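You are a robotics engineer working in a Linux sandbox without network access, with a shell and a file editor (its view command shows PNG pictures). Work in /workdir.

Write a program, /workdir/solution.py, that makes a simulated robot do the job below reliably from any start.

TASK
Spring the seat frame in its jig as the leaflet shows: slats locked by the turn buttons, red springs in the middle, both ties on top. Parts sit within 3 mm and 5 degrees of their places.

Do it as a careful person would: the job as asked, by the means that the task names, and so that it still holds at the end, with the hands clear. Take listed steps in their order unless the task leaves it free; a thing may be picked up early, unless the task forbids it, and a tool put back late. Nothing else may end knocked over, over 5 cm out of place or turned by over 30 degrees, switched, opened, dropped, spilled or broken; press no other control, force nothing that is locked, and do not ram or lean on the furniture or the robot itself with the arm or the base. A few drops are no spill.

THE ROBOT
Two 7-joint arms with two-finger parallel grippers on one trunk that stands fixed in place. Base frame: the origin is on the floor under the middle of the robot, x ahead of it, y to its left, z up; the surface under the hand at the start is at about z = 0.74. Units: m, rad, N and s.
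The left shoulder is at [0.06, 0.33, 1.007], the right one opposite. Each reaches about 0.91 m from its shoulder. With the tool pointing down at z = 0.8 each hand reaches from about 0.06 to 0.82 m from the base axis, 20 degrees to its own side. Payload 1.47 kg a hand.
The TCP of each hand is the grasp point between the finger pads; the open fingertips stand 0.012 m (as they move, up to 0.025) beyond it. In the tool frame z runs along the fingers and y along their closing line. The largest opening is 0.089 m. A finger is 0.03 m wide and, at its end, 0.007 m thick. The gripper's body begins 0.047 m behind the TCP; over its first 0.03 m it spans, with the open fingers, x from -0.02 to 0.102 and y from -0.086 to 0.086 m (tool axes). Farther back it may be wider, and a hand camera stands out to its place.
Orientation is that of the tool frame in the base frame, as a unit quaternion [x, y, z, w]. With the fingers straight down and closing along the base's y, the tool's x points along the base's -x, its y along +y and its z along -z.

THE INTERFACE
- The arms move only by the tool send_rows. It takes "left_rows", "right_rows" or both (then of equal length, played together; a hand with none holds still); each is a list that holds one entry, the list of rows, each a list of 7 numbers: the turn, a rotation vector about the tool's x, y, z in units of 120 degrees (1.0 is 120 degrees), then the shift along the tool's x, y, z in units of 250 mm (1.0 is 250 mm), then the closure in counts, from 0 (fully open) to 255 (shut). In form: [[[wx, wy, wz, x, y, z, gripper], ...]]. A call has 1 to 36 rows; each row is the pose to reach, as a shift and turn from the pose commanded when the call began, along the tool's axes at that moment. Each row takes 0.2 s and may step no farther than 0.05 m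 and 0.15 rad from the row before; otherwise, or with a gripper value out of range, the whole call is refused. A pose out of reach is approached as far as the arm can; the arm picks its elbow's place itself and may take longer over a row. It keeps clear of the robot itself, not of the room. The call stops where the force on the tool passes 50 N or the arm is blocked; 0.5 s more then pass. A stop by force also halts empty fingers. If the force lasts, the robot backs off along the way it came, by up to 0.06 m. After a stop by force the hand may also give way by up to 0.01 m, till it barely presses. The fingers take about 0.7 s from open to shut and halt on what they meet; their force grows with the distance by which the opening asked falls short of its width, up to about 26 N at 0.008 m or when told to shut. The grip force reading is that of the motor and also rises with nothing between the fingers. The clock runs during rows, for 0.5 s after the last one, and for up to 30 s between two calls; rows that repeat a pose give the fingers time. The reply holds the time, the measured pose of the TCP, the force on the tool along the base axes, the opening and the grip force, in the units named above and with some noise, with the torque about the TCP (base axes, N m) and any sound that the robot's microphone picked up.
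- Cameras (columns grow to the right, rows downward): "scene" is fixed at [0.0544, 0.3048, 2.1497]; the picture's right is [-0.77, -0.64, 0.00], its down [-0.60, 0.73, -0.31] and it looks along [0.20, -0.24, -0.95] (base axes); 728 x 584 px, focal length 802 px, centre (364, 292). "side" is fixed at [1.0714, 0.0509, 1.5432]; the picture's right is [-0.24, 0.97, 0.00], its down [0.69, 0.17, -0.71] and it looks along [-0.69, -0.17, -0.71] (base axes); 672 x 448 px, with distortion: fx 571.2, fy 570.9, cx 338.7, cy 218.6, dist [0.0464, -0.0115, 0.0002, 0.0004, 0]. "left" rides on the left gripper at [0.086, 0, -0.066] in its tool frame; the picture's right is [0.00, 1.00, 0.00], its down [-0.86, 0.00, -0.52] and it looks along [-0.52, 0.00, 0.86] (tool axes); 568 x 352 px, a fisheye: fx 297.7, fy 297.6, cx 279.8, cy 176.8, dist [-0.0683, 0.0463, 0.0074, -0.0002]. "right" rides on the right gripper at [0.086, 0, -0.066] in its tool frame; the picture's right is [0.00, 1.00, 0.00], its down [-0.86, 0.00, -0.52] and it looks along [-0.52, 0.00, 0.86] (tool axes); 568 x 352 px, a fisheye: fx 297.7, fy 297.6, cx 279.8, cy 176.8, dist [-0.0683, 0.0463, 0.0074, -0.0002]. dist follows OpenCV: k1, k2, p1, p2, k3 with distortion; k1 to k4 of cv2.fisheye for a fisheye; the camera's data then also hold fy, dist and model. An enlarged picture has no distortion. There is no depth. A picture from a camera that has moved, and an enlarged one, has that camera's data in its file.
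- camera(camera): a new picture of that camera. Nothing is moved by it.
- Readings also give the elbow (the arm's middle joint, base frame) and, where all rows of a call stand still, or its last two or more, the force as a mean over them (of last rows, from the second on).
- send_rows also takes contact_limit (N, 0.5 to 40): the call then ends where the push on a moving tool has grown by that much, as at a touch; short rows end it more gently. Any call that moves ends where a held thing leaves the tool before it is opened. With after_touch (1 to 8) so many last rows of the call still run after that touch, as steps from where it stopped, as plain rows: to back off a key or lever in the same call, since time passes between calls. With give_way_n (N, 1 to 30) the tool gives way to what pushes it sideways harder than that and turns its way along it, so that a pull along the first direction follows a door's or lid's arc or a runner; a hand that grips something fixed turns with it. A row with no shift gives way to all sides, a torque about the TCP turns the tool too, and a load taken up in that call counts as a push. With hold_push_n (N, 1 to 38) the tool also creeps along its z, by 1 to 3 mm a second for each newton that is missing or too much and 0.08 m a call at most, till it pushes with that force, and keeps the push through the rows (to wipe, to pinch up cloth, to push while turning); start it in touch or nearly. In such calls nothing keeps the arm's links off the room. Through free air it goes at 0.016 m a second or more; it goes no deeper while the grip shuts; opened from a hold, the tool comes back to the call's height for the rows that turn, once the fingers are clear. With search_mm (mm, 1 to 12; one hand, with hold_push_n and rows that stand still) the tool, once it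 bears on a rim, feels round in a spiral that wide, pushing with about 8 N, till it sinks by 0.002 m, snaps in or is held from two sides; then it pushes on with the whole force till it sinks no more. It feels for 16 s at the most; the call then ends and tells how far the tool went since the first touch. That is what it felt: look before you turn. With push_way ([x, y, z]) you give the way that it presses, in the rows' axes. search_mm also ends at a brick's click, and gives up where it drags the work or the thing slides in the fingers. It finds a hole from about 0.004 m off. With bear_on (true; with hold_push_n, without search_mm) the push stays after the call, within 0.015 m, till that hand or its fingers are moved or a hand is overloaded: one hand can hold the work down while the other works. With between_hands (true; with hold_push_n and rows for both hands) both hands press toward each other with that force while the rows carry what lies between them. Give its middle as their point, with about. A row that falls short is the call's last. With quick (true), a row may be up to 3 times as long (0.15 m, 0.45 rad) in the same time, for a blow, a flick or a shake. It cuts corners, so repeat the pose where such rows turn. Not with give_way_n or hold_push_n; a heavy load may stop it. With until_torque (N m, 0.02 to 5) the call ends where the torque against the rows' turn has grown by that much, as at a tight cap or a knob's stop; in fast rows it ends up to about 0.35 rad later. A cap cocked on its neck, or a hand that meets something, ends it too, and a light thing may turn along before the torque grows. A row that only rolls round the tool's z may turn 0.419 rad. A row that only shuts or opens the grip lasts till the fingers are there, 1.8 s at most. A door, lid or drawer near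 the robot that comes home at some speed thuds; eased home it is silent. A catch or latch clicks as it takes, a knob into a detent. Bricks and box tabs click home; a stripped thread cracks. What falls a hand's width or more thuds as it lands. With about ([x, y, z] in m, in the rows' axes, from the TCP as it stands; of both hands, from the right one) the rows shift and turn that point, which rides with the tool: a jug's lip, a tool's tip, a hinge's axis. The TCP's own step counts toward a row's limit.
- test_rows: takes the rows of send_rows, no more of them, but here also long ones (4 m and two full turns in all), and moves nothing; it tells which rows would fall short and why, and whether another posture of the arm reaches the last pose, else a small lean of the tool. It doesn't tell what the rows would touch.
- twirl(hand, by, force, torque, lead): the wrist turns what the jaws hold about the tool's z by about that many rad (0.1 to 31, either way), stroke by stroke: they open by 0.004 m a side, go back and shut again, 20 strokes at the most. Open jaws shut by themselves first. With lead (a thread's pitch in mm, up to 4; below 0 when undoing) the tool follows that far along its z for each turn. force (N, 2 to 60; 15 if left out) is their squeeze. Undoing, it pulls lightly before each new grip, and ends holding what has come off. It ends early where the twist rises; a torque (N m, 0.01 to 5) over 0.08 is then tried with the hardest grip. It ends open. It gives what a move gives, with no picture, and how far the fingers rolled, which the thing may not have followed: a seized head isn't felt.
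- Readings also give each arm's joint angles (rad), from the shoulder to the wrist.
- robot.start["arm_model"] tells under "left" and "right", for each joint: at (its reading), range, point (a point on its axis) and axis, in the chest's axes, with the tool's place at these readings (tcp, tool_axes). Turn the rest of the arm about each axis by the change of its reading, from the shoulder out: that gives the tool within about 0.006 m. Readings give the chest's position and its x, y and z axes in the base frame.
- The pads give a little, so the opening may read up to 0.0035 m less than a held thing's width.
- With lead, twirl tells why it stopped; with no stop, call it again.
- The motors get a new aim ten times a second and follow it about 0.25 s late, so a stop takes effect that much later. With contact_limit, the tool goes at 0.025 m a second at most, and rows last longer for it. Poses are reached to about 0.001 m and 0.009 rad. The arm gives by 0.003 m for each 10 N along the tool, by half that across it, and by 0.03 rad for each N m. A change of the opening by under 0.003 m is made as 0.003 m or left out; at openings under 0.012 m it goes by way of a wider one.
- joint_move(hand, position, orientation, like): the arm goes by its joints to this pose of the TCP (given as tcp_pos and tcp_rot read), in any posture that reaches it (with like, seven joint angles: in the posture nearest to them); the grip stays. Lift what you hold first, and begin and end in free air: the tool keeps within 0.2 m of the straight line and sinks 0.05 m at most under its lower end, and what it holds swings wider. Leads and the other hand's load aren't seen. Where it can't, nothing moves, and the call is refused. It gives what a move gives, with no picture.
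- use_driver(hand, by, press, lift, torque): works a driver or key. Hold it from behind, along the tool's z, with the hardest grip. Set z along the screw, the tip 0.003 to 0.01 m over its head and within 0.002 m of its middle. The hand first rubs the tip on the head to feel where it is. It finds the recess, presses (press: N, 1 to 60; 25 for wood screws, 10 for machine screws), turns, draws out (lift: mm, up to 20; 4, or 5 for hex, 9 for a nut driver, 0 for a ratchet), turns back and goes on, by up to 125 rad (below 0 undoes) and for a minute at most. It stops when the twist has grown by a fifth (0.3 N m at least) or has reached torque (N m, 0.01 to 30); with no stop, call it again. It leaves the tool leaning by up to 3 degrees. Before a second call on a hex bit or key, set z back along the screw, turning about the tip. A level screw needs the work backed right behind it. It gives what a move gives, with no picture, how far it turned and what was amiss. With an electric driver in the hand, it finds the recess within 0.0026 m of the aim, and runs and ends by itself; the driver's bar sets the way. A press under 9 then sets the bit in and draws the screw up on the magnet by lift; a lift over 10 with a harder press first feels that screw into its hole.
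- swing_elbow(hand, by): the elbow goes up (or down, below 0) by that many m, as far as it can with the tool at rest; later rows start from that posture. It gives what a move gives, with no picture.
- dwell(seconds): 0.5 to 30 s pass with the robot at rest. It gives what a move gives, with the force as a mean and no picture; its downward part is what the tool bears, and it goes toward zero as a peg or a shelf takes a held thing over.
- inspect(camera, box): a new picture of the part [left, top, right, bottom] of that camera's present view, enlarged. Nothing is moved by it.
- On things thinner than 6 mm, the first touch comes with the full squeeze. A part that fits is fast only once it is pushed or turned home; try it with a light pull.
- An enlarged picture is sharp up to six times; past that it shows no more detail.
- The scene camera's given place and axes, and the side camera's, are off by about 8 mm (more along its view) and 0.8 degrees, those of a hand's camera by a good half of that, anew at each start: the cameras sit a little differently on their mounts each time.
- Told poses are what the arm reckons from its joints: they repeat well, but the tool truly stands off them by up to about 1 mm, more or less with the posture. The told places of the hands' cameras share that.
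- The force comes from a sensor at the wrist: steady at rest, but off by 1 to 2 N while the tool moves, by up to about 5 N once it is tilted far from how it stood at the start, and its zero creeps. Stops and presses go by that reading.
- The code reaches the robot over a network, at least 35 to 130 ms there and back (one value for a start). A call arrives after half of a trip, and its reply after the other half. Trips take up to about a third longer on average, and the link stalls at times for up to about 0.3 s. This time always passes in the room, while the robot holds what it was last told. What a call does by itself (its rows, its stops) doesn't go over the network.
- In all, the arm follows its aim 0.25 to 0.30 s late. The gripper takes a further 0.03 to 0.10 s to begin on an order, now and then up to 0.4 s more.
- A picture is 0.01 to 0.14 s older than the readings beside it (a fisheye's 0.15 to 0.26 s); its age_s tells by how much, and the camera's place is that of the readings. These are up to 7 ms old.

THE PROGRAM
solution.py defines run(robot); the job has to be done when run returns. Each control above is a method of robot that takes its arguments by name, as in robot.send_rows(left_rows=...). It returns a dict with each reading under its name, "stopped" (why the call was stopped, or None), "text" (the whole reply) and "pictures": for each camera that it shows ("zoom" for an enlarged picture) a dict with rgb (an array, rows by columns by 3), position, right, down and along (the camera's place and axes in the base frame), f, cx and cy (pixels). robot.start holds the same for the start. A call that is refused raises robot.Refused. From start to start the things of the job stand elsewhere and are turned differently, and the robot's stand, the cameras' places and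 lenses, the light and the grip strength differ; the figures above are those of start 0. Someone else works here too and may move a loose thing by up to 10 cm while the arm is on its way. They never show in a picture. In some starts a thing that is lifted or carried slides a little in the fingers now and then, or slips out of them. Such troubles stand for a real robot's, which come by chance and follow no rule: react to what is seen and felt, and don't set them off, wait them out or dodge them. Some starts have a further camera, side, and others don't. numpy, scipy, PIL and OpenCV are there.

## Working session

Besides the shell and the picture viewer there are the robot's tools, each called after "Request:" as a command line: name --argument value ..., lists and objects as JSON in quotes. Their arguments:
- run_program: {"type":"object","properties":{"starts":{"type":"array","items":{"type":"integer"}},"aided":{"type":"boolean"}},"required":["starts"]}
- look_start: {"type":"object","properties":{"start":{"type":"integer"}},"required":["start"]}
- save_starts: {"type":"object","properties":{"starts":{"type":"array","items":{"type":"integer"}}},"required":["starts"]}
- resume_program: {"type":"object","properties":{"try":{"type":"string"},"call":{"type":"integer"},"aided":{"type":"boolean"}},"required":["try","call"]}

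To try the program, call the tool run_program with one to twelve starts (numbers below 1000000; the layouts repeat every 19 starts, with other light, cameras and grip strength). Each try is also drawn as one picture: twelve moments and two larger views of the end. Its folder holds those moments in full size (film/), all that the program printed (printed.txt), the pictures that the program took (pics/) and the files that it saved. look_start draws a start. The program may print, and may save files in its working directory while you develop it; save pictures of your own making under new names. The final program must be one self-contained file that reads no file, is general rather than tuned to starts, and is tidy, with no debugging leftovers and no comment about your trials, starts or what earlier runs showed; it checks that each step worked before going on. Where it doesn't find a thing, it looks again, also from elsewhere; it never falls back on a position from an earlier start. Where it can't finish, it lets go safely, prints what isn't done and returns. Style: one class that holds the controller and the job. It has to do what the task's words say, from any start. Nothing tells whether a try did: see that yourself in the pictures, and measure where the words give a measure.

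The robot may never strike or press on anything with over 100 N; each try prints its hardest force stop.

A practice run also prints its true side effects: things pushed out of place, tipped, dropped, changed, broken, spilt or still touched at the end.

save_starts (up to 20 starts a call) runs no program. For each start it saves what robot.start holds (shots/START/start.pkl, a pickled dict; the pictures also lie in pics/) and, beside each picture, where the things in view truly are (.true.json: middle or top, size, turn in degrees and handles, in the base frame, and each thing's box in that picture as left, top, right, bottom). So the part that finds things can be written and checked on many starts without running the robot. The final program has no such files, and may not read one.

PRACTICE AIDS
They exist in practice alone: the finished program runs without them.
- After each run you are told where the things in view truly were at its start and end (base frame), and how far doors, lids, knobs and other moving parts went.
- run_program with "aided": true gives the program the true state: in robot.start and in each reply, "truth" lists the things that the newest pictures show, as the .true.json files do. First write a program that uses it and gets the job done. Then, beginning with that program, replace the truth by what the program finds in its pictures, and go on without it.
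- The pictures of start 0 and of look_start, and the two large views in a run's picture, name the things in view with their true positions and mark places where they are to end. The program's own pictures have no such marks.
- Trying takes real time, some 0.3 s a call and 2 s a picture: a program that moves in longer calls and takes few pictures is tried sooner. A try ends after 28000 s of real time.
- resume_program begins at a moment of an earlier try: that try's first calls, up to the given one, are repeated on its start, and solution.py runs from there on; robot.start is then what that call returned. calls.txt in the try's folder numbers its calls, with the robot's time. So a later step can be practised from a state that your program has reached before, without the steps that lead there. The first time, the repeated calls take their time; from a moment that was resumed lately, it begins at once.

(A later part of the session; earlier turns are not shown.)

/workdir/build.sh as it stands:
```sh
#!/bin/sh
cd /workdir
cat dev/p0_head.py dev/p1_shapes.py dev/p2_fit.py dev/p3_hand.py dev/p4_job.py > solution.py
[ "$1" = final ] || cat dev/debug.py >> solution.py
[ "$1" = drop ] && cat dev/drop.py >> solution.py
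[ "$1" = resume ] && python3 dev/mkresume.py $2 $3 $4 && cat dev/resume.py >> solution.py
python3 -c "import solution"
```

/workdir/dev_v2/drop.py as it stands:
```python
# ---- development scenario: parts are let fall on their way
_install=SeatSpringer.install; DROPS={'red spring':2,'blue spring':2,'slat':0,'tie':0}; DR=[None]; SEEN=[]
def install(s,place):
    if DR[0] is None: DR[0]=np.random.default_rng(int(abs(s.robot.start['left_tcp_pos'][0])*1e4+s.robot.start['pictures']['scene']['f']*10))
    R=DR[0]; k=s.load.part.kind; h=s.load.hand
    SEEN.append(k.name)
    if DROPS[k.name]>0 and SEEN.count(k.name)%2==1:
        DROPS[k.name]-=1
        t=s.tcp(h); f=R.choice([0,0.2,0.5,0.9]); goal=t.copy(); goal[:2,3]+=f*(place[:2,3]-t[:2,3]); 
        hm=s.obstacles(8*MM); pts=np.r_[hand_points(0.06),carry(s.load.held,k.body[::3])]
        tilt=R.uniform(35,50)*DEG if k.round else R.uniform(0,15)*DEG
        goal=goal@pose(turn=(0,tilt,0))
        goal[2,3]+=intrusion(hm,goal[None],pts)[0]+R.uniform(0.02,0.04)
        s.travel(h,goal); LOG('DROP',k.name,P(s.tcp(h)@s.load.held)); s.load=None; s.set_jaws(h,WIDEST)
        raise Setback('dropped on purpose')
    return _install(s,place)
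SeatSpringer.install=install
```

View /workdir/runs/037_start48/film.png

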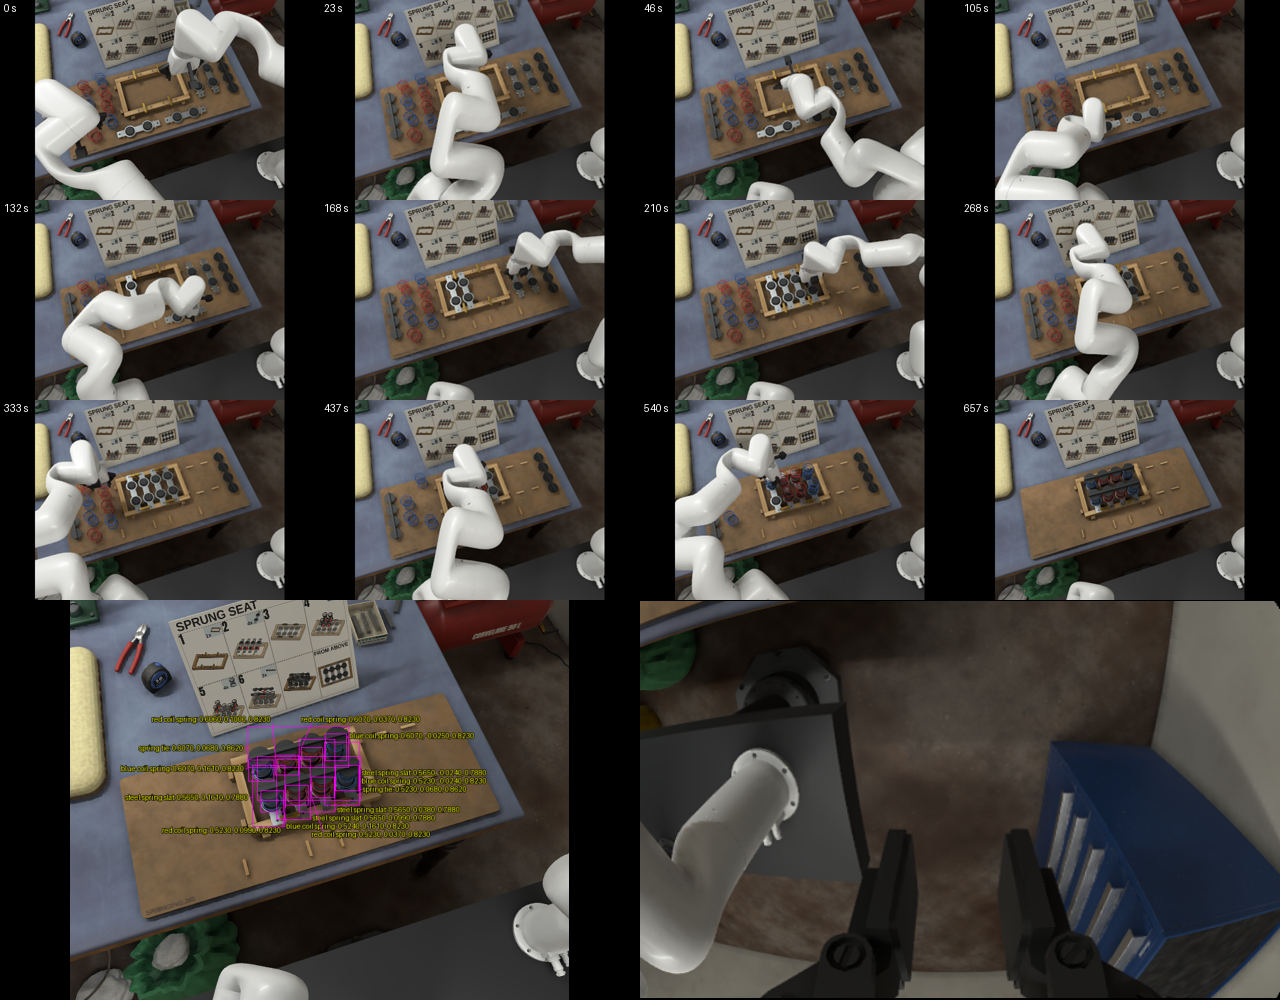

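```bash
cd /workdir && for f in p2_fit p3_hand p4_job; do head -2 dev/$f.py | cat -A | cut -c1-40; done; for f in p1_shapes p2_fit p3_hand; do echo >> dev/$f.py; done; ./build.sh final && cp solution.py dev/final_candidate2.py && wc -l solution.py && awk 'length>120' solution.py | wc -l; python3 -m pyflakes solution.py 2>&1 | head; grep -n -B3 -A1 "^# ------" solution.py | cut -c1-90; grep -n -i "open(\|pickle\|truth\|debug\|LOG(\|start [0-9]\|trial\b" solution.py; diff dev/final_candidate1.py solution.py
```

```text
$
# --------------------------------------
$
# --------------------------------------
$
# --------------------------------------
1579 solution.py
0
python3.13: No module named pyflakes
17-UP = np.array([0.0, 0.0, 1.0])
18-
19-
20:# ---------------------------------------------------------------- poses
21-
--
77-    return np.r_[np.ones(3) * shift_mm * MM, np.ones(3) * turn_deg * DEG]
78-
79-
80:# ---------------------------------------------------------------- the things of the jo
81-# Jig axes: the origin is the middle of the seat frame's top face, x runs along the sla
--
302-    return upper.pose[2, 3] > lower.pose[2, 3] + 15 * MM and distance < 15 * MM
303-
304-
305:# ---------------------------------------------------------------- pictures
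306-
--
601-    return 0.0 if angle < 5 * DEG else LOCKED if angle > LOCKED - 5 * DEG else angle
602-
603-
604:# ---------------------------------------------------------------- the hands and their
605-
--
806-    return [poses[k] @ nudge(gaps[k] * (mark - k)) for k, mark in zip(legs, marks)]
807-
808-
809:# ---------------------------------------------------------------- the controller and 
810-
303a304
> 
601a603
> 
805a808
> 
824c827
<         self.drift = {hand: np.zeros(6) for hand in SIDE}
---
>         self.drift = {posture: np.zeros(6) for posture in product(SIDE, (False, True))}
1081,1083c1084,1093
<         """The frame's pose in a hand's picture: it has play in the jig, and the arm has its errors."""
<         expected, sigma = nudge(self.drift[hand]), spread((1, 1, 0.6), (0.08, 0.08, 0.25))
<         found = fit([view], self.fixture_model(unknown_button), expected, sigma)
---
>         """The frame's pose in a hand's picture.
> 
>         The frame has play in the jig, and the arm's errors differ with the way its shoulder is turned.
>         """
>         posture, tilts = (hand, self.reading[f"{hand}_joint angles"][1] > 0), (0.08, 0.08, 0.25)
>         model, expected = self.fixture_model(unknown_button), nudge(self.drift[posture])
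>         near = fit([view], model, expected, spread((1, 1, 0.6), tilts))
>         far = max((fit([view], model, expected @ pose(shift), spread(3, tilts), 3 * MM)
>                    for shift in product((-3 * MM, 3 * MM), repeat=3)), key=lambda found: found.match)
>         found, gain = (far, 1.0) if far.match > near.match + 0.12 and far.seen > 0.15 else (near, 0.4)
1086c1096
<         self.drift[hand] += 0.4 * gap(expected, found.pose)
---
>         self.drift[posture] += gain * gap(expected, found.pose)
1457c1467,1470
<         """Takes a button by its sides and turns it clockwise till it lies across the slats."""
---
>         """Takes a button by its sides and turns it clockwise till it lies across the slats.
> 
>         The turn also eases the frame toward the middle of its play in the jig.
>         """
1484,1485c1497,1501
<             angles = np.linspace(self.buttons[index], LOCKED, 24)[1:]
<             self.follow(hand, [self.leaned(hand, holding(flip, angle, frame)) for angle in angles], until_torque=0.8)
---
>             angles = np.linspace(self.buttons[index], LOCKED, 24)
>             shifts = np.linspace(0, np.clip(((x, y) - start[:2, 3]) / 2, -0.7 * MM, 0.7 * MM), 24)
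>             turn = [self.leaned(hand, holding(flip, angle, flat(*shift) @ frame))
>                     for angle, shift in zip(angles, shifts)]
>             self.follow(hand, turn[1:], until_torque=0.8)
```

Request:
run_program --starts '[53,54,55,56,57,58,59,60,61,62,63,64]'

```text
start 53: the program ran to its end; ended at 704 s after 362 calls; force stops 0; side effects: none; picture: runs/038_start53/film.png
truly, at the start (base frame, m): steel spring slat middle [0.395, 0.035, 0.766], turned 0.0 degrees; steel spring slat middle [0.395, -0.195, 0.766], turned 0.0 degrees; steel spring slat middle [0.56, -0.305, 0.766], turned -90.0 degrees; steel spring slat middle [0.56, -0.385, 0.766], turned -90.0 degrees; blue coil spring middle [0.455, 0.145, 0.789], turned -90.0 degrees; blue coil spring middle [0.497, 0.23, 0.789], turned -50.0 degrees; red coil spring middle [0.415, 0.23, 0.789], turned -10.0 degrees; red coil spring middle [0.528, 0.145, 0.789], turned 30.0 degrees; red coil spring middle [0.601, 0.145, 0.789], turned 70.0 degrees; red coil spring middle [0.661, 0.23, 0.789], turned 110.0 degrees; blue coil spring middle [0.579, 0.23, 0.789], turned 150.0 degrees; blue coil spring middle [0.674, 0.145, 0.789], turned -170.0 degrees; spring tie middle [0.55, 0.316, 0.763], turned 0.0 degrees; spring tie middle [0.55, -0.47, 0.763], turned 0.0 degrees; front right turn button middle [0.474, -0.142, 0.791], turned to -0.0 degrees (shut 0.0, open 90.0); front left turn button middle [0.474, -0.018, 0.791], turned to -0.0 degrees (shut 0.0, open 90.0)
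truly, at the end (base frame, m): steel spring slat middle [0.565, 0.013, 0.788], turned 90.0 degrees; steel spring slat middle [0.566, -0.049, 0.788], turned -90.0 degrees; steel spring slat middle [0.565, -0.112, 0.788], turned -90.0 degrees; steel spring slat middle [0.565, -0.173, 0.788], turned -90.0 degrees; blue coil spring middle [0.606, -0.173, 0.823], turned -149.0 degrees; blue coil spring middle [0.523, 0.013, 0.823], turned -48.0 degrees; red coil spring middle [0.523, -0.049, 0.823], turned -14.0 degrees; red coil spring middle [0.608, -0.112, 0.823], turned 30.0 degrees; red coil spring middle [0.523, -0.112, 0.823], turned 66.0 degrees; red coil spring middle [0.606, -0.049, 0.823], turned 55.0 degrees; blue coil spring middle [0.607, 0.012, 0.823], turned 145.0 degrees; blue coil spring middle [0.523, -0.174, 0.823], turned -112.0 degrees; spring tie middle [0.607, -0.08, 0.862], turned -90.0 degrees; spring tie middle [0.523, -0.08, 0.862], turned 90.0 degrees; yellow air stapler hose coupler middle [0.306, 0.882, 0.762], turned -82.0 degrees; yellow air stapler magazine slide middle [0.415, 0.818, 0.762], slid to 0.0 (shut 0.0, open 0.11)
truly, parts that move: front right turn button turns from 0 (shut) to 90 (open) degrees: -0 at the start, -0 to 89.8 on the way, 89.8 at the end; front left turn button turns from 0 (shut) to 90 (open) degrees: -0 at the start, -0 to 90 on the way, 90 at the end; yellow air stapler magazine slide slides from 0 (shut) to 110 (open) mm: 0 at the start, 0 to 0 on the way, 0 at the end; back right turn button turns from 0 (shut) to 90 (open) degrees: -0 at the start, -0 to 90 on the way, 90 at the end; back left turn button turns from 0 (shut) to 90 (open) degrees: 0 at the start, 0 to 90 on the way, 90 at the end
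The seat frame is sprung.

start 54: the program ran to its end; ended at 848 s after 426 calls; force stops 0; side effects: none; picture: runs/038_start54/film.png
truly, at the start (base frame, m): steel spring slat middle [0.445, 0.035, 0.766], turned 0.0 degrees; steel spring slat middle [0.445, -0.195, 0.766], turned 0.0 degrees; steel spring slat middle [0.61, -0.305, 0.766], turned -90.0 degrees; steel spring slat middle [0.61, -0.385, 0.766], turned -90.0 degrees; blue coil spring middle [0.505, 0.145, 0.789], turned -90.0 degrees; blue coil spring middle [0.547, 0.23, 0.789], turned -50.0 degrees; red coil spring middle [0.465, 0.23, 0.789], turned -10.0 degrees; red coil spring middle [0.578, 0.145, 0.789], turned 30.0 degrees; red coil spring middle [0.651, 0.145, 0.789], turned 70.0 degrees; red coil spring middle [0.711, 0.23, 0.789], turned 110.0 degrees; blue coil spring middle [0.629, 0.23, 0.789], turned 150.0 degrees; blue coil spring middle [0.724, 0.145, 0.789], turned -170.0 degrees; spring tie middle [0.6, 0.316, 0.763], turned 0.0 degrees; spring tie middle [0.6, -0.47, 0.763], turned 0.0 degrees; front right turn button middle [0.524, -0.142, 0.791], turned to -0.0 degrees (shut 0.0, open 90.0); front left turn button middle [0.524, -0.018, 0.791], turned to -0.0 degrees (shut 0.0, open 90.0)
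truly, at the end (base frame, m): steel spring slat middle [0.615, 0.012, 0.788], turned 90.0 degrees; steel spring slat middle [0.615, -0.05, 0.788], turned 90.0 degrees; steel spring slat middle [0.615, -0.112, 0.788], turned -90.0 degrees; steel spring slat middle [0.615, -0.174, 0.788], turned -90.0 degrees; blue coil spring middle [0.657, -0.174, 0.823], turned -147.0 degrees; blue coil spring middle [0.573, 0.012, 0.823], turned -38.0 degrees; red coil spring middle [0.657, -0.05, 0.823], turned 48.0 degrees; red coil spring middle [0.657, -0.112, 0.823], turned 29.0 degrees; red coil spring middle [0.572, -0.112, 0.823], turned 68.0 degrees; red coil spring middle [0.573, -0.05, 0.823], turned 54.0 degrees; blue coil spring middle [0.657, 0.011, 0.823], turned -154.0 degrees; blue coil spring middle [0.574, -0.174, 0.823], turned -122.0 degrees; spring tie middle [0.573, -0.081, 0.862], turned -90.0 degrees; spring tie middle [0.656, -0.08, 0.862], turned 90.0 degrees; yellow air stapler hose coupler middle [0.356, 0.882, 0.762], turned -82.0 degrees
truly, parts that move: front right turn button turns from 0 (shut) to 90 (open) degrees: -0 at the start, -0 to 89.8 on the way, 89.8 at the end; front left turn button turns from 0 (shut) to 90 (open) degrees: -0 at the start, -0 to 89.9 on the way, 89.9 at the end; back left turn button turns from 0 (shut) to 90 (open) degrees: 0 at the start, 0 to 89.7 on the way, 89.7 at the end; back right turn button turns from 0 (shut) to 90 (open) degrees: 0 at the start, 0 to 89.4 on the way, 89.4 at the end
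Setback: a slat slipped out of the fingers
The seat frame is sprung.

start 55: the program ran to its end; ended at 664 s after 362 calls; force stops 0; side effects: none; picture: runs/038_start55/film.png
truly, at the start (base frame, m): steel spring slat middle [0.345, 0.135, 0.766], turned 0.0 degrees; steel spring slat middle [0.345, -0.095, 0.766], turned 0.0 degrees; steel spring slat middle [0.51, -0.205, 0.766], turned -90.0 degrees; steel spring slat middle [0.51, -0.285, 0.766], turned -90.0 degrees; blue coil spring middle [0.405, 0.245, 0.789], turned -90.0 degrees; blue coil spring middle [0.447, 0.33, 0.789], turned -50.0 degrees; red coil spring middle [0.365, 0.33, 0.789], turned -10.0 degrees; red coil spring middle [0.478, 0.245, 0.789], turned 30.0 degrees; red coil spring middle [0.551, 0.245, 0.789], turned 70.0 degrees; red coil spring middle [0.611, 0.33, 0.789], turned 110.0 degrees; blue coil spring middle [0.529, 0.33, 0.789], turned 150.0 degrees; blue coil spring middle [0.624, 0.245, 0.789], turned -170.0 degrees; spring tie middle [0.5, 0.416, 0.763], turned 0.0 degrees; spring tie middle [0.5, -0.37, 0.763], turned 0.0 degrees; front right turn button middle [0.424, -0.042, 0.791], turned to -0.0 degrees (shut 0.0, open 90.0); front left turn button middle [0.424, 0.082, 0.791], turned to -0.0 degrees (shut 0.0, open 90.0)
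truly, at the end (base frame, m): steel spring slat middle [0.515, 0.113, 0.788], turned 90.0 degrees; steel spring slat middle [0.515, 0.051, 0.788], turned 90.0 degrees; steel spring slat middle [0.515, -0.011, 0.788], turned -90.0 degrees; steel spring slat middle [0.515, -0.073, 0.788], turned -90.0 degrees; blue coil spring middle [0.473, -0.074, 0.823], turned -145.0 degrees; blue coil spring middle [0.473, 0.112, 0.823], turned -56.0 degrees; red coil spring middle [0.473, 0.051, 0.823], turned -11.0 degrees; red coil spring middle [0.473, -0.012, 0.823], turned 27.0 degrees; red coil spring middle [0.557, -0.012, 0.823], turned 68.0 degrees; red coil spring middle [0.557, 0.05, 0.823], turned 168.0 degrees; blue coil spring middle [0.557, 0.113, 0.823], turned 150.0 degrees; blue coil spring middle [0.557, -0.073, 0.823], turned -168.0 degrees; spring tie middle [0.556, 0.02, 0.862], turned 90.0 degrees; spring tie middle [0.472, 0.02, 0.862], turned 90.0 degrees
truly, parts that move: front right turn button turns from 0 (shut) to 90 (open) degrees: -0 at the start, -0 to 90 on the way, 90 at the end; front left turn button turns from 0 (shut) to 90 (open) degrees: -0 at the start, -0 to 90 on the way, 90 at the end; back left turn button turns from 0 (shut) to 90 (open) degrees: -0 at the start, -0 to 89.9 on the way, 89.9 at the end; back right turn button turns from 0 (shut) to 90 (open) degrees: 0 at the start, 0 to 90 on the way, 90 at the end
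The seat frame is sprung.

start 56: the program ran to its end; ended at 703 s after 376 calls; force stops 0; side effects: none; picture: runs/038_start56/film.png
truly, at the start (base frame, m): steel spring slat middle [0.395, 0.035, 0.766], turned 0.0 degrees; steel spring slat middle [0.395, -0.195, 0.766], turned 0.0 degrees; steel spring slat middle [0.56, -0.305, 0.766], turned -90.0 degrees; steel spring slat middle [0.56, -0.385, 0.766], turned -90.0 degrees; blue coil spring middle [0.455, 0.145, 0.789], turned -90.0 degrees; blue coil spring middle [0.497, 0.23, 0.789], turned -50.0 degrees; red coil spring middle [0.415, 0.23, 0.789], turned -10.0 degrees; red coil spring middle [0.528, 0.145, 0.789], turned 30.0 degrees; red coil spring middle [0.601, 0.145, 0.789], turned 70.0 degrees; red coil spring middle [0.661, 0.23, 0.789], turned 110.0 degrees; blue coil spring middle [0.579, 0.23, 0.789], turned 150.0 degrees; blue coil spring middle [0.674, 0.145, 0.789], turned -170.0 degrees; spring tie middle [0.55, 0.316, 0.763], turned 0.0 degrees; spring tie middle [0.55, -0.47, 0.763], turned 0.0 degrees; front right turn button middle [0.474, -0.142, 0.791], turned to -0.0 degrees (shut 0.0, open 90.0); front left turn button middle [0.474, -0.018, 0.791], turned to -0.0 degrees (shut 0.0, open 90.0)
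truly, at the end (base frame, m): steel spring slat middle [0.566, 0.014, 0.788], turned 90.0 degrees; steel spring slat middle [0.566, -0.049, 0.788], turned -90.0 degrees; steel spring slat middle [0.566, -0.11, 0.788], turned -90.0 degrees; steel spring slat middle [0.566, -0.172, 0.788], turned -90.0 degrees; blue coil spring middle [0.609, -0.172, 0.823], turned -40.0 degrees; blue coil spring middle [0.524, 0.013, 0.823], turned -45.0 degrees; red coil spring middle [0.523, -0.049, 0.823], turned -14.0 degrees; red coil spring middle [0.609, -0.11, 0.823], turned 29.0 degrees; red coil spring middle [0.523, -0.111, 0.823], turned 67.0 degrees; red coil spring middle [0.609, -0.048, 0.823], turned 50.0 degrees; blue coil spring middle [0.609, 0.013, 0.823], turned 95.0 degrees; blue coil spring middle [0.524, -0.173, 0.823], turned -113.0 degrees; spring tie middle [0.523, -0.08, 0.862], turned -90.0 degrees; spring tie middle [0.61, -0.079, 0.862], turned -90.0 degrees; yellow air stapler hose coupler middle [0.306, 0.882, 0.762], turned -82.0 degrees; yellow air stapler magazine slide middle [0.414, 0.818, 0.762], slid to 0.0 (shut 0.0, open 0.11)
truly, parts that move: front right turn button turns from 0 (shut) to 90 (open) degrees: -0 at the start, -0 to 89.8 on the way, 89.8 at the end; front left turn button turns from 0 (shut) to 90 (open) degrees: -0 at the start, -0 to 89.6 on the way, 89.6 at the end; yellow air stapler magazine slide slides from 0 (shut) to 110 (open) mm: 0 at the start, 0 to 0 on the way, 0 at the end; back left turn button turns from 0 (shut) to 90 (open) degrees: 0 at the start, 0 to 89.8 on the way, 89.8 at the end; back right turn button turns from 0 (shut) to 90 (open) degrees: 0 at the start, 0 to 90 on the way, 90 at the end
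Setback: a tie did not stay in its place
The seat frame is sprung.

start 57: the program ran to its end; ended at 740 s after 394 calls; force stops 0; side effects: none; picture: runs/038_start57/film.png
truly, at the start (base frame, m): steel spring slat middle [0.295, 0.035, 0.766], turned 0.0 degrees; steel spring slat middle [0.295, -0.195, 0.766], turned 0.0 degrees; steel spring slat middle [0.46, -0.305, 0.766], turned -90.0 degrees; steel spring slat middle [0.46, -0.385, 0.766], turned -90.0 degrees; blue coil spring middle [0.355, 0.145, 0.789], turned -90.0 degrees; blue coil spring middle [0.397, 0.23, 0.789], turned -50.0 degrees; red coil spring middle [0.315, 0.23, 0.789], turned -10.0 degrees; red coil spring middle [0.428, 0.145, 0.789], turned 30.0 degrees; red coil spring middle [0.501, 0.145, 0.789], turned 70.0 degrees; red coil spring middle [0.561, 0.23, 0.789], turned 110.0 degrees; blue coil spring middle [0.479, 0.23, 0.789], turned 150.0 degrees; blue coil spring middle [0.574, 0.145, 0.789], turned -170.0 degrees; spring tie middle [0.45, 0.316, 0.763], turned 0.0 degrees; spring tie middle [0.407, -0.512, 0.763], turned 161.0 degrees; front right turn button middle [0.374, -0.142, 0.791], turned to 0.0 degrees (shut 0.0, open 90.0); front left turn button middle [0.374, -0.018, 0.791], turned to 0.0 degrees (shut 0.0, open 90.0)
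truly, at the end (base frame, m): steel spring slat middle [0.464, 0.013, 0.788], turned 90.0 degrees; steel spring slat middle [0.465, -0.049, 0.788], turned -90.0 degrees; steel spring slat middle [0.465, -0.111, 0.788], turned -90.0 degrees; steel spring slat middle [0.465, -0.173, 0.788], turned -90.0 degrees; blue coil spring middle [0.424, -0.174, 0.823], turned -150.0 degrees; blue coil spring middle [0.423, 0.013, 0.823], turned -47.0 degrees; red coil spring middle [0.423, -0.049, 0.823], turned -18.0 degrees; red coil spring middle [0.423, -0.112, 0.823], turned 27.0 degrees; red coil spring middle [0.508, -0.112, 0.823], turned 65.0 degrees; red coil spring middle [0.507, -0.049, 0.823], turned 64.0 degrees; blue coil spring middle [0.507, 0.013, 0.823], turned 154.0 degrees; blue coil spring middle [0.508, -0.173, 0.823], turned -112.0 degrees; spring tie middle [0.507, -0.08, 0.862], turned -90.0 degrees; spring tie middle [0.424, -0.081, 0.862], turned 90.0 degrees; yellow air stapler magazine slide middle [0.314, 0.818, 0.762], slid to 0.0 (shut 0.0, open 0.11); yellow air stapler hose coupler middle [0.206, 0.882, 0.762], turned -82.0 degrees
truly, parts that move: front right turn button turns from 0 (shut) to 90 (open) degrees: 0 at the start, 0 to 90 on the way, 90 at the end; front left turn button turns from 0 (shut) to 90 (open) degrees: 0 at the start, 0 to 89.8 on the way, 89.8 at the end; yellow air stapler magazine slide slides from 0 (shut) to 110 (open) mm: 0 at the start, 0 to 0 on the way, 0 at the end; back left turn button turns from 0 (shut) to 90 (open) degrees: 0 at the start, 0 to 90 on the way, 90 at the end; back right turn button turns from 0 (shut) to 90 (open) degrees: 0 at the start, 0 to 90 on the way, 90 at the end
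Setback: a tie slipped out of the fingers
Setback: a tie slipped out of the fingers
The seat frame is sprung.

start 58: the program ran to its end; ended at 738 s after 395 calls; force stops 0; side effects: none; picture: runs/038_start58/film.png
truly, at the start (base frame, m): steel spring slat middle [0.445, 0.135, 0.766], turned 0.0 degrees; steel spring slat middle [0.445, -0.095, 0.766], turned 0.0 degrees; steel spring slat middle [0.61, -0.205, 0.766], turned -90.0 degrees; steel spring slat middle [0.61, -0.285, 0.766], turned -90.0 degrees; blue coil spring middle [0.505, 0.245, 0.789], turned -90.0 degrees; blue coil spring middle [0.547, 0.33, 0.789], turned -50.0 degrees; red coil spring middle [0.465, 0.33, 0.789], turned -10.0 degrees; red coil spring middle [0.578, 0.245, 0.789], turned 30.0 degrees; red coil spring middle [0.651, 0.245, 0.789], turned 70.0 degrees; red coil spring middle [0.711, 0.33, 0.789], turned 110.0 degrees; blue coil spring middle [0.629, 0.33, 0.789], turned 150.0 degrees; blue coil spring middle [0.724, 0.245, 0.789], turned -170.0 degrees; spring tie middle [0.6, 0.416, 0.763], turned 0.0 degrees; spring tie middle [0.611, -0.394, 0.763], turned -10.0 degrees; front right turn button middle [0.524, -0.042, 0.791], turned to 0.0 degrees (shut 0.0, open 90.0); front left turn button middle [0.524, 0.082, 0.791], turned to 0.0 degrees (shut 0.0, open 90.0)
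truly, at the end (base frame, m): steel spring slat middle [0.615, 0.114, 0.788], turned 90.0 degrees; steel spring slat middle [0.615, 0.052, 0.788], turned -90.0 degrees; steel spring slat middle [0.615, -0.01, 0.788], turned -90.0 degrees; steel spring slat middle [0.615, -0.072, 0.788], turned -90.0 degrees; blue coil spring middle [0.573, -0.071, 0.823], turned -41.0 degrees; blue coil spring middle [0.574, 0.114, 0.823], turned -46.0 degrees; red coil spring middle [0.573, 0.053, 0.823], turned -16.0 degrees; red coil spring middle [0.573, -0.01, 0.823], turned 26.0 degrees; red coil spring middle [0.656, -0.01, 0.823], turned 73.0 degrees; red coil spring middle [0.656, 0.053, 0.823], turned 57.0 degrees; blue coil spring middle [0.656, 0.114, 0.823], turned 96.0 degrees; blue coil spring middle [0.657, -0.071, 0.823], turned 127.0 degrees; spring tie middle [0.657, 0.022, 0.862], turned 90.0 degrees; spring tie middle [0.574, 0.022, 0.862], turned -90.0 degrees
truly, parts that move: front right turn button turns from 0 (shut) to 90 (open) degrees: 0 at the start, 0 to 90 on the way, 90 at the end; front left turn button turns from 0 (shut) to 90 (open) degrees: 0 at the start, 0 to 89.9 on the way, 89.9 at the end; back right turn button turns from 0 (shut) to 90 (open) degrees: 0 at the start, 0 to 89.9 on the way, 89.9 at the end; back left turn button turns from 0 (shut) to 90 (open) degrees: 0 at the start, 0 to 89.7 on the way, 89.7 at the end
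The seat frame is sprung.

start 59: the program ran to its end; ended at 713 s after 391 calls; force stops 0; side effects: none; picture: runs/038_start59/film.png
truly, at the start (base frame, m): steel spring slat middle [0.345, 0.085, 0.766], turned 0.0 degrees; steel spring slat middle [0.345, -0.145, 0.766], turned 0.0 degrees; steel spring slat middle [0.51, -0.255, 0.766], turned -90.0 degrees; steel spring slat middle [0.51, -0.335, 0.766], turned -90.0 degrees; blue coil spring middle [0.405, 0.195, 0.789], turned -90.0 degrees; blue coil spring middle [0.447, 0.28, 0.789], turned -50.0 degrees; red coil spring middle [0.365, 0.28, 0.789], turned -10.0 degrees; red coil spring middle [0.478, 0.195, 0.789], turned 30.0 degrees; red coil spring middle [0.551, 0.195, 0.789], turned 70.0 degrees; red coil spring middle [0.611, 0.28, 0.789], turned 110.0 degrees; blue coil spring middle [0.529, 0.28, 0.789], turned 150.0 degrees; blue coil spring middle [0.624, 0.195, 0.789], turned -170.0 degrees; spring tie middle [0.5, 0.366, 0.763], turned 0.0 degrees; spring tie middle [0.525, -0.45, 0.763], turned -17.0 degrees; front right turn button middle [0.424, -0.092, 0.791], turned to 0.0 degrees (shut 0.0, open 90.0); front left turn button middle [0.424, 0.032, 0.791], turned to 0.0 degrees (shut 0.0, open 90.0)
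truly, at the end (base frame, m): steel spring slat middle [0.515, 0.063, 0.788], turned 90.0 degrees; steel spring slat middle [0.514, 0.001, 0.788], turned 90.0 degrees; steel spring slat middle [0.514, -0.061, 0.788], turned -90.0 degrees; steel spring slat middle [0.514, -0.123, 0.788], turned -90.0 degrees; blue coil spring middle [0.472, -0.124, 0.823], turned -146.0 degrees; blue coil spring middle [0.472, 0.063, 0.823], turned -49.0 degrees; red coil spring middle [0.472, 0.001, 0.823], turned -16.0 degrees; red coil spring middle [0.472, -0.061, 0.823], turned 27.0 degrees; red coil spring middle [0.557, -0.061, 0.823], turned 66.0 degrees; red coil spring middle [0.555, 0.0, 0.823], turned 54.0 degrees; blue coil spring middle [0.557, 0.062, 0.823], turned 154.0 degrees; blue coil spring middle [0.556, -0.124, 0.823], turned -112.0 degrees; spring tie middle [0.471, -0.03, 0.862], turned -90.0 degrees; spring tie middle [0.556, -0.03, 0.862], turned -90.0 degrees; yellow air stapler magazine slide middle [0.365, 0.868, 0.762], slid to 0.0 (shut 0.0, open 0.11)
truly, parts that move: front right turn button turns from 0 (shut) to 90 (open) degrees: 0 at the start, 0 to 89.8 on the way, 89.8 at the end; front left turn button turns from 0 (shut) to 90 (open) degrees: 0 at the start, 0 to 89.6 on the way, 89.6 at the end; yellow air stapler magazine slide slides from 0 (shut) to 110 (open) mm: 0 at the start, 0 to 0 on the way, 0 at the end; back left turn button turns from 0 (shut) to 90 (open) degrees: 0 at the start, 0 to 89.7 on the way, 89.7 at the end; back right turn button turns from 0 (shut) to 90 (open) degrees: 0 at the start, 0 to 90 on the way, 90 at the end
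Setback: a blue spring slipped out of the fingers
Setback: a tie slipped out of the fingers
The seat frame is sprung.

start 60: the program ran to its end; ended at 752 s after 394 calls; force stops 0; side effects: none; picture: runs/038_start60/film.png
truly, at the start (base frame, m): steel spring slat middle [0.445, 0.035, 0.766], turned 0.0 degrees; steel spring slat middle [0.445, -0.195, 0.766], turned 0.0 degrees; steel spring slat middle [0.61, -0.305, 0.766], turned -90.0 degrees; steel spring slat middle [0.61, -0.385, 0.766], turned -90.0 degrees; blue coil spring middle [0.505, 0.145, 0.789], turned -90.0 degrees; blue coil spring middle [0.547, 0.23, 0.789], turned -50.0 degrees; red coil spring middle [0.465, 0.23, 0.789], turned -10.0 degrees; red coil spring middle [0.578, 0.145, 0.789], turned 30.0 degrees; red coil spring middle [0.651, 0.145, 0.789], turned 70.0 degrees; red coil spring middle [0.711, 0.23, 0.789], turned 110.0 degrees; blue coil spring middle [0.629, 0.23, 0.789], turned 150.0 degrees; blue coil spring middle [0.724, 0.145, 0.789], turned -170.0 degrees; spring tie middle [0.6, 0.316, 0.763], turned 0.0 degrees; spring tie middle [0.6, -0.47, 0.763], turned 0.0 degrees; front right turn button middle [0.524, -0.142, 0.791], turned to -0.0 degrees (shut 0.0, open 90.0); front left turn button middle [0.524, -0.018, 0.791], turned to -0.0 degrees (shut 0.0, open 90.0)
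truly, at the end (base frame, m): steel spring slat middle [0.615, 0.012, 0.788], turned -90.0 degrees; steel spring slat middle [0.614, -0.05, 0.788], turned 90.0 degrees; steel spring slat middle [0.615, -0.112, 0.788], turned -90.0 degrees; steel spring slat middle [0.615, -0.174, 0.788], turned -90.0 degrees; blue coil spring middle [0.573, -0.174, 0.823], turned -28.0 degrees; blue coil spring middle [0.572, 0.012, 0.823], turned -55.0 degrees; red coil spring middle [0.657, -0.05, 0.823], turned -69.0 degrees; red coil spring middle [0.657, -0.112, 0.823], turned 28.0 degrees; red coil spring middle [0.573, -0.112, 0.823], turned 67.0 degrees; red coil spring middle [0.572, -0.05, 0.823], turned 57.0 degrees; blue coil spring middle [0.657, 0.013, 0.823], turned 98.0 degrees; blue coil spring middle [0.656, -0.174, 0.823], turned 127.0 degrees; spring tie middle [0.573, -0.081, 0.862], turned -90.0 degrees; spring tie middle [0.656, -0.082, 0.862], turned -91.0 degrees
truly, parts that move: front right turn button turns from 0 (shut) to 90 (open) degrees: -0 at the start, -0 to 89.6 on the way, 89.6 at the end; front left turn button turns from 0 (shut) to 90 (open) degrees: -0 at the start, -0 to 89.5 on the way, 89.5 at the end; back left turn button turns from 0 (shut) to 90 (open) degrees: 0 at the start, 0 to 89.5 on the way, 89.5 at the end; back right turn button turns from 0 (shut) to 90 (open) degrees: 0 at the start, 0 to 90 on the way, 90 at the end
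The seat frame is sprung.

start 61: the program ran to its end; ended at 689 s after 372 calls; force stops 0; side effects: none; picture: runs/038_start61/film.png
truly, at the start (base frame, m): steel spring slat middle [0.395, 0.135, 0.766], turned 0.0 degrees; steel spring slat middle [0.395, -0.095, 0.766], turned 0.0 degrees; steel spring slat middle [0.56, -0.205, 0.766], turned -90.0 degrees; steel spring slat middle [0.56, -0.285, 0.766], turned -90.0 degrees; blue coil spring middle [0.455, 0.245, 0.789], turned -90.0 degrees; blue coil spring middle [0.497, 0.33, 0.789], turned -50.0 degrees; red coil spring middle [0.415, 0.33, 0.789], turned -10.0 degrees; red coil spring middle [0.528, 0.245, 0.789], turned 30.0 degrees; red coil spring middle [0.601, 0.245, 0.789], turned 70.0 degrees; red coil spring middle [0.661, 0.33, 0.789], turned 110.0 degrees; blue coil spring middle [0.579, 0.33, 0.789], turned 150.0 degrees; blue coil spring middle [0.674, 0.245, 0.789], turned -170.0 degrees; spring tie middle [0.55, 0.416, 0.763], turned 0.0 degrees; spring tie middle [0.55, -0.37, 0.763], turned 0.0 degrees; front right turn button middle [0.474, -0.042, 0.791], turned to -0.0 degrees (shut 0.0, open 90.0); front left turn button middle [0.474, 0.082, 0.791], turned to -0.0 degrees (shut 0.0, open 90.0)
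truly, at the end (base frame, m): steel spring slat middle [0.565, 0.113, 0.788], turned 90.0 degrees; steel spring slat middle [0.565, 0.051, 0.788], turned -90.0 degrees; steel spring slat middle [0.566, -0.011, 0.788], turned -90.0 degrees; steel spring slat middle [0.565, -0.073, 0.788], turned -90.0 degrees; blue coil spring middle [0.524, -0.073, 0.823], turned -41.0 degrees; blue coil spring middle [0.523, 0.113, 0.823], turned -49.0 degrees; red coil spring middle [0.523, 0.05, 0.823], turned -14.0 degrees; red coil spring middle [0.524, -0.011, 0.823], turned 27.0 degrees; red coil spring middle [0.607, -0.012, 0.823], turned 72.0 degrees; red coil spring middle [0.606, 0.051, 0.823], turned 48.0 degrees; blue coil spring middle [0.607, 0.114, 0.823], turned 152.0 degrees; blue coil spring middle [0.608, -0.074, 0.823], turned -172.0 degrees; spring tie middle [0.523, 0.02, 0.862], turned 90.0 degrees; spring tie middle [0.607, 0.02, 0.862], turned -90.0 degrees
truly, parts that move: front right turn button turns from 0 (shut) to 90 (open) degrees: -0 at the start, -0 to 90 on the way, 90 at the end; front left turn button turns from 0 (shut) to 90 (open) degrees: -0 at the start, -0 to 89.8 on the way, 89.8 at the end; back left turn button turns from 0 (shut) to 90 (open) degrees: -0 at the start, -0 to 89.6 on the way, 89.6 at the end; back right turn button turns from 0 (shut) to 90 (open) degrees: 0 at the start, 0 to 89.4 on the way, 89.4 at the end
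The seat frame is sprung.

start 62: the program ran to its end; ended at 735 s after 388 calls; force stops 0; side effects: none; picture: runs/038_start62/film.png
truly, at the start (base frame, m): steel spring slat middle [0.345, 0.135, 0.766], turned 0.0 degrees; steel spring slat middle [0.345, -0.095, 0.766], turned 0.0 degrees; steel spring slat middle [0.51, -0.205, 0.766], turned -90.0 degrees; steel spring slat middle [0.51, -0.285, 0.766], turned -90.0 degrees; blue coil spring middle [0.405, 0.245, 0.789], turned -90.0 degrees; blue coil spring middle [0.447, 0.33, 0.789], turned -50.0 degrees; red coil spring middle [0.365, 0.33, 0.789], turned -10.0 degrees; red coil spring middle [0.478, 0.245, 0.789], turned 30.0 degrees; red coil spring middle [0.551, 0.245, 0.789], turned 70.0 degrees; red coil spring middle [0.611, 0.33, 0.789], turned 110.0 degrees; blue coil spring middle [0.529, 0.33, 0.789], turned 150.0 degrees; blue coil spring middle [0.624, 0.245, 0.789], turned -170.0 degrees; spring tie middle [0.5, 0.416, 0.763], turned 0.0 degrees; spring tie middle [0.5, -0.428, 0.761], turned 13.0 degrees; front right turn button middle [0.424, -0.042, 0.791], turned to 0.0 degrees (shut 0.0, open 90.0); front left turn button middle [0.424, 0.082, 0.791], turned to 0.0 degrees (shut 0.0, open 90.0)
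truly, at the end (base frame, m): steel spring slat middle [0.516, 0.114, 0.788], turned 90.0 degrees; steel spring slat middle [0.515, 0.052, 0.788], turned 90.0 degrees; steel spring slat middle [0.515, -0.01, 0.788], turned -90.0 degrees; steel spring slat middle [0.515, -0.072, 0.788], turned -90.0 degrees; blue coil spring middle [0.473, -0.072, 0.823], turned -141.0 degrees; blue coil spring middle [0.474, 0.114, 0.823], turned -48.0 degrees; red coil spring middle [0.473, 0.052, 0.823], turned -14.0 degrees; red coil spring middle [0.473, -0.01, 0.823], turned 27.0 degrees; red coil spring middle [0.557, -0.01, 0.823], turned 65.0 degrees; red coil spring middle [0.557, 0.052, 0.823], turned 60.0 degrees; blue coil spring middle [0.558, 0.114, 0.823], turned 149.0 degrees; blue coil spring middle [0.557, -0.072, 0.823], turned -167.0 degrees; spring tie middle [0.474, 0.022, 0.862], turned 90.0 degrees; spring tie middle [0.557, 0.021, 0.862], turned 90.0 degrees
truly, parts that move: front right turn button turns from 0 (shut) to 90 (open) degrees: 0 at the start, 0 to 89.2 on the way, 89.2 at the end; front left turn button turns from 0 (shut) to 90 (open) degrees: 0 at the start, 0 to 89.4 on the way, 89.4 at the end; back left turn button turns from 0 (shut) to 90 (open) degrees: 0 at the start, 0 to 89.8 on the way, 89.8 at the end; back right turn button turns from 0 (shut) to 90 (open) degrees: 0 at the start, 0 to 89.8 on the way, 89.8 at the end
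Setback: a slat slipped out of the fingers
Setback: a blue spring is not where it was expected
The seat frame is sprung.

start 63: the program ran to its end; ended at 694 s after 374 calls; force stops 0; side effects: none; picture: runs/038_start63/film.png
truly, at the start (base frame, m): steel spring slat middle [0.395, 0.135, 0.766], turned 0.0 degrees; steel spring slat middle [0.395, -0.095, 0.766], turned 0.0 degrees; steel spring slat middle [0.56, -0.205, 0.766], turned -90.0 degrees; steel spring slat middle [0.56, -0.285, 0.766], turned -90.0 degrees; blue coil spring middle [0.455, 0.245, 0.789], turned -90.0 degrees; blue coil spring middle [0.497, 0.33, 0.789], turned -50.0 degrees; red coil spring middle [0.415, 0.33, 0.789], turned -10.0 degrees; red coil spring middle [0.528, 0.245, 0.789], turned 30.0 degrees; red coil spring middle [0.601, 0.245, 0.789], turned 70.0 degrees; red coil spring middle [0.661, 0.33, 0.789], turned 110.0 degrees; blue coil spring middle [0.579, 0.33, 0.789], turned 150.0 degrees; blue coil spring middle [0.674, 0.245, 0.789], turned -170.0 degrees; spring tie middle [0.55, 0.416, 0.763], turned 0.0 degrees; spring tie middle [0.51, -0.403, 0.763], turned 177.0 degrees; front right turn button middle [0.474, -0.042, 0.791], turned to 0.0 degrees (shut 0.0, open 90.0); front left turn button middle [0.474, 0.082, 0.791], turned to 0.0 degrees (shut 0.0, open 90.0)
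truly, at the end (base frame, m): steel spring slat middle [0.565, 0.112, 0.788], turned -90.0 degrees; steel spring slat middle [0.564, 0.051, 0.788], turned 90.0 degrees; steel spring slat middle [0.565, -0.011, 0.788], turned -90.0 degrees; steel spring slat middle [0.565, -0.073, 0.788], turned -90.0 degrees; blue coil spring middle [0.523, -0.074, 0.823], turned -147.0 degrees; blue coil spring middle [0.523, 0.112, 0.823], turned -55.0 degrees; red coil spring middle [0.522, 0.051, 0.823], turned -11.0 degrees; red coil spring middle [0.523, -0.011, 0.823], turned 28.0 degrees; red coil spring middle [0.607, -0.012, 0.823], turned 73.0 degrees; red coil spring middle [0.607, 0.05, 0.823], turned 168.0 degrees; blue coil spring middle [0.606, 0.113, 0.823], turned 150.0 degrees; blue coil spring middle [0.607, -0.073, 0.823], turned -172.0 degrees; spring tie middle [0.606, 0.02, 0.862], turned -90.0 degrees; spring tie middle [0.523, 0.02, 0.862], turned 90.0 degrees
truly, parts that move: front right turn button turns from 0 (shut) to 90 (open) degrees: 0 at the start, 0 to 89.8 on the way, 89.8 at the end; front left turn button turns from 0 (shut) to 90 (open) degrees: 0 at the start, 0 to 89.7 on the way, 89.7 at the end; back left turn button turns from 0 (shut) to 90 (open) degrees: 0 at the start, 0 to 89.9 on the way, 89.9 at the end; back right turn button turns from 0 (shut) to 90 (open) degrees: 0 at the start, 0 to 89.7 on the way, 89.7 at the end
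The seat frame is sprung.

start 64: the program ran to its end; ended at 1474 s after 754 calls; force stops 0; side effects: none; picture: runs/038_start64/film.png
truly, at the start (base frame, m): steel spring slat middle [0.395, -0.015, 0.766], turned 0.0 degrees; steel spring slat middle [0.395, -0.245, 0.766], turned 0.0 degrees; steel spring slat middle [0.56, -0.355, 0.766], turned -90.0 degrees; steel spring slat middle [0.56, -0.435, 0.766], turned -90.0 degrees; blue coil spring middle [0.455, 0.095, 0.789], turned -90.0 degrees; blue coil spring middle [0.497, 0.18, 0.789], turned -50.0 degrees; red coil spring middle [0.415, 0.18, 0.789], turned -10.0 degrees; red coil spring middle [0.528, 0.095, 0.789], turned 30.0 degrees; red coil spring middle [0.601, 0.095, 0.789], turned 70.0 degrees; red coil spring middle [0.661, 0.18, 0.789], turned 110.0 degrees; blue coil spring middle [0.579, 0.18, 0.789], turned 150.0 degrees; blue coil spring middle [0.674, 0.095, 0.789], turned -170.0 degrees; spring tie middle [0.55, 0.266, 0.763], turned 0.0 degrees; spring tie middle [0.505, -0.59, 0.756], turned -179.0 degrees; front left turn button middle [0.474, -0.068, 0.791], turned to 0.0 degrees (shut 0.0, open 90.0); front right turn button middle [0.474, -0.192, 0.791], turned to 0.0 degrees (shut 0.0, open 90.0)
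truly, at the end (base frame, m): steel spring slat middle [0.565, -0.037, 0.788], turned 90.0 degrees; steel spring slat middle [0.565, -0.099, 0.788], turned -90.0 degrees; steel spring slat middle [0.565, -0.16, 0.788], turned -90.0 degrees; steel spring slat middle [0.565, -0.223, 0.788], turned -90.0 degrees; blue coil spring middle [0.607, -0.223, 0.823], turned -148.0 degrees; blue coil spring middle [0.523, -0.224, 0.823], turned -110.0 degrees; red coil spring middle [0.524, -0.099, 0.823], turned -61.0 degrees; red coil spring middle [0.524, -0.16, 0.823], turned 29.0 degrees; red coil spring middle [0.608, -0.161, 0.823], turned 66.0 degrees; red coil spring middle [0.607, -0.098, 0.823], turned 54.0 degrees; blue coil spring middle [0.524, -0.037, 0.823], turned 156.0 degrees; blue coil spring middle [0.607, -0.037, 0.823], turned -111.0 degrees; spring tie middle [0.523, -0.13, 0.862], turned -90.0 degrees; spring tie middle [0.607, -0.13, 0.862], turned -90.0 degrees; yellow air stapler hose coupler middle [0.306, 0.832, 0.762], turned -82.0 degrees; yellow air stapler magazine slide middle [0.415, 0.768, 0.762], slid to 0.0 (shut 0.0, open 0.11)
truly, parts that move: front left turn button turns from 0 (shut) to 90 (open) degrees: 0 at the start, 0 to 89.5 on the way, 89.5 at the end; front right turn button turns from 0 (shut) to 90 (open) degrees: 0 at the start, 0 to 89.8 on the way, 89.8 at the end; yellow air stapler magazine slide slides from 0 (shut) to 110 (open) mm: 0 at the start, 0 to 0 on the way, 0 at the end; back left turn button turns from 0 (shut) to 90 (open) degrees: -0 at the start, -0 to 90 on the way, 90 at the end; back right turn button turns from 0 (shut) to 90 (open) degrees: 0 at the start, 0 to 90 on the way, 90 at the end
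Setback: a red spring can't be found
Setback: a red spring can't be found
Setback: a red spring can't be found
Setback: a red spring can't be found
Setback: a red spring can't be found
Setback: a red spring can't be found
Setback: a red spring can't be found
Setback: a red spring can't be found
Setback: a red spring can't be found
Setback: a red spring can't be found
Setback: a red spring can't be found
Setback: a red spring can't be found
Not done: 4 x red spring, 4 x blue spring, 2 x tie
```

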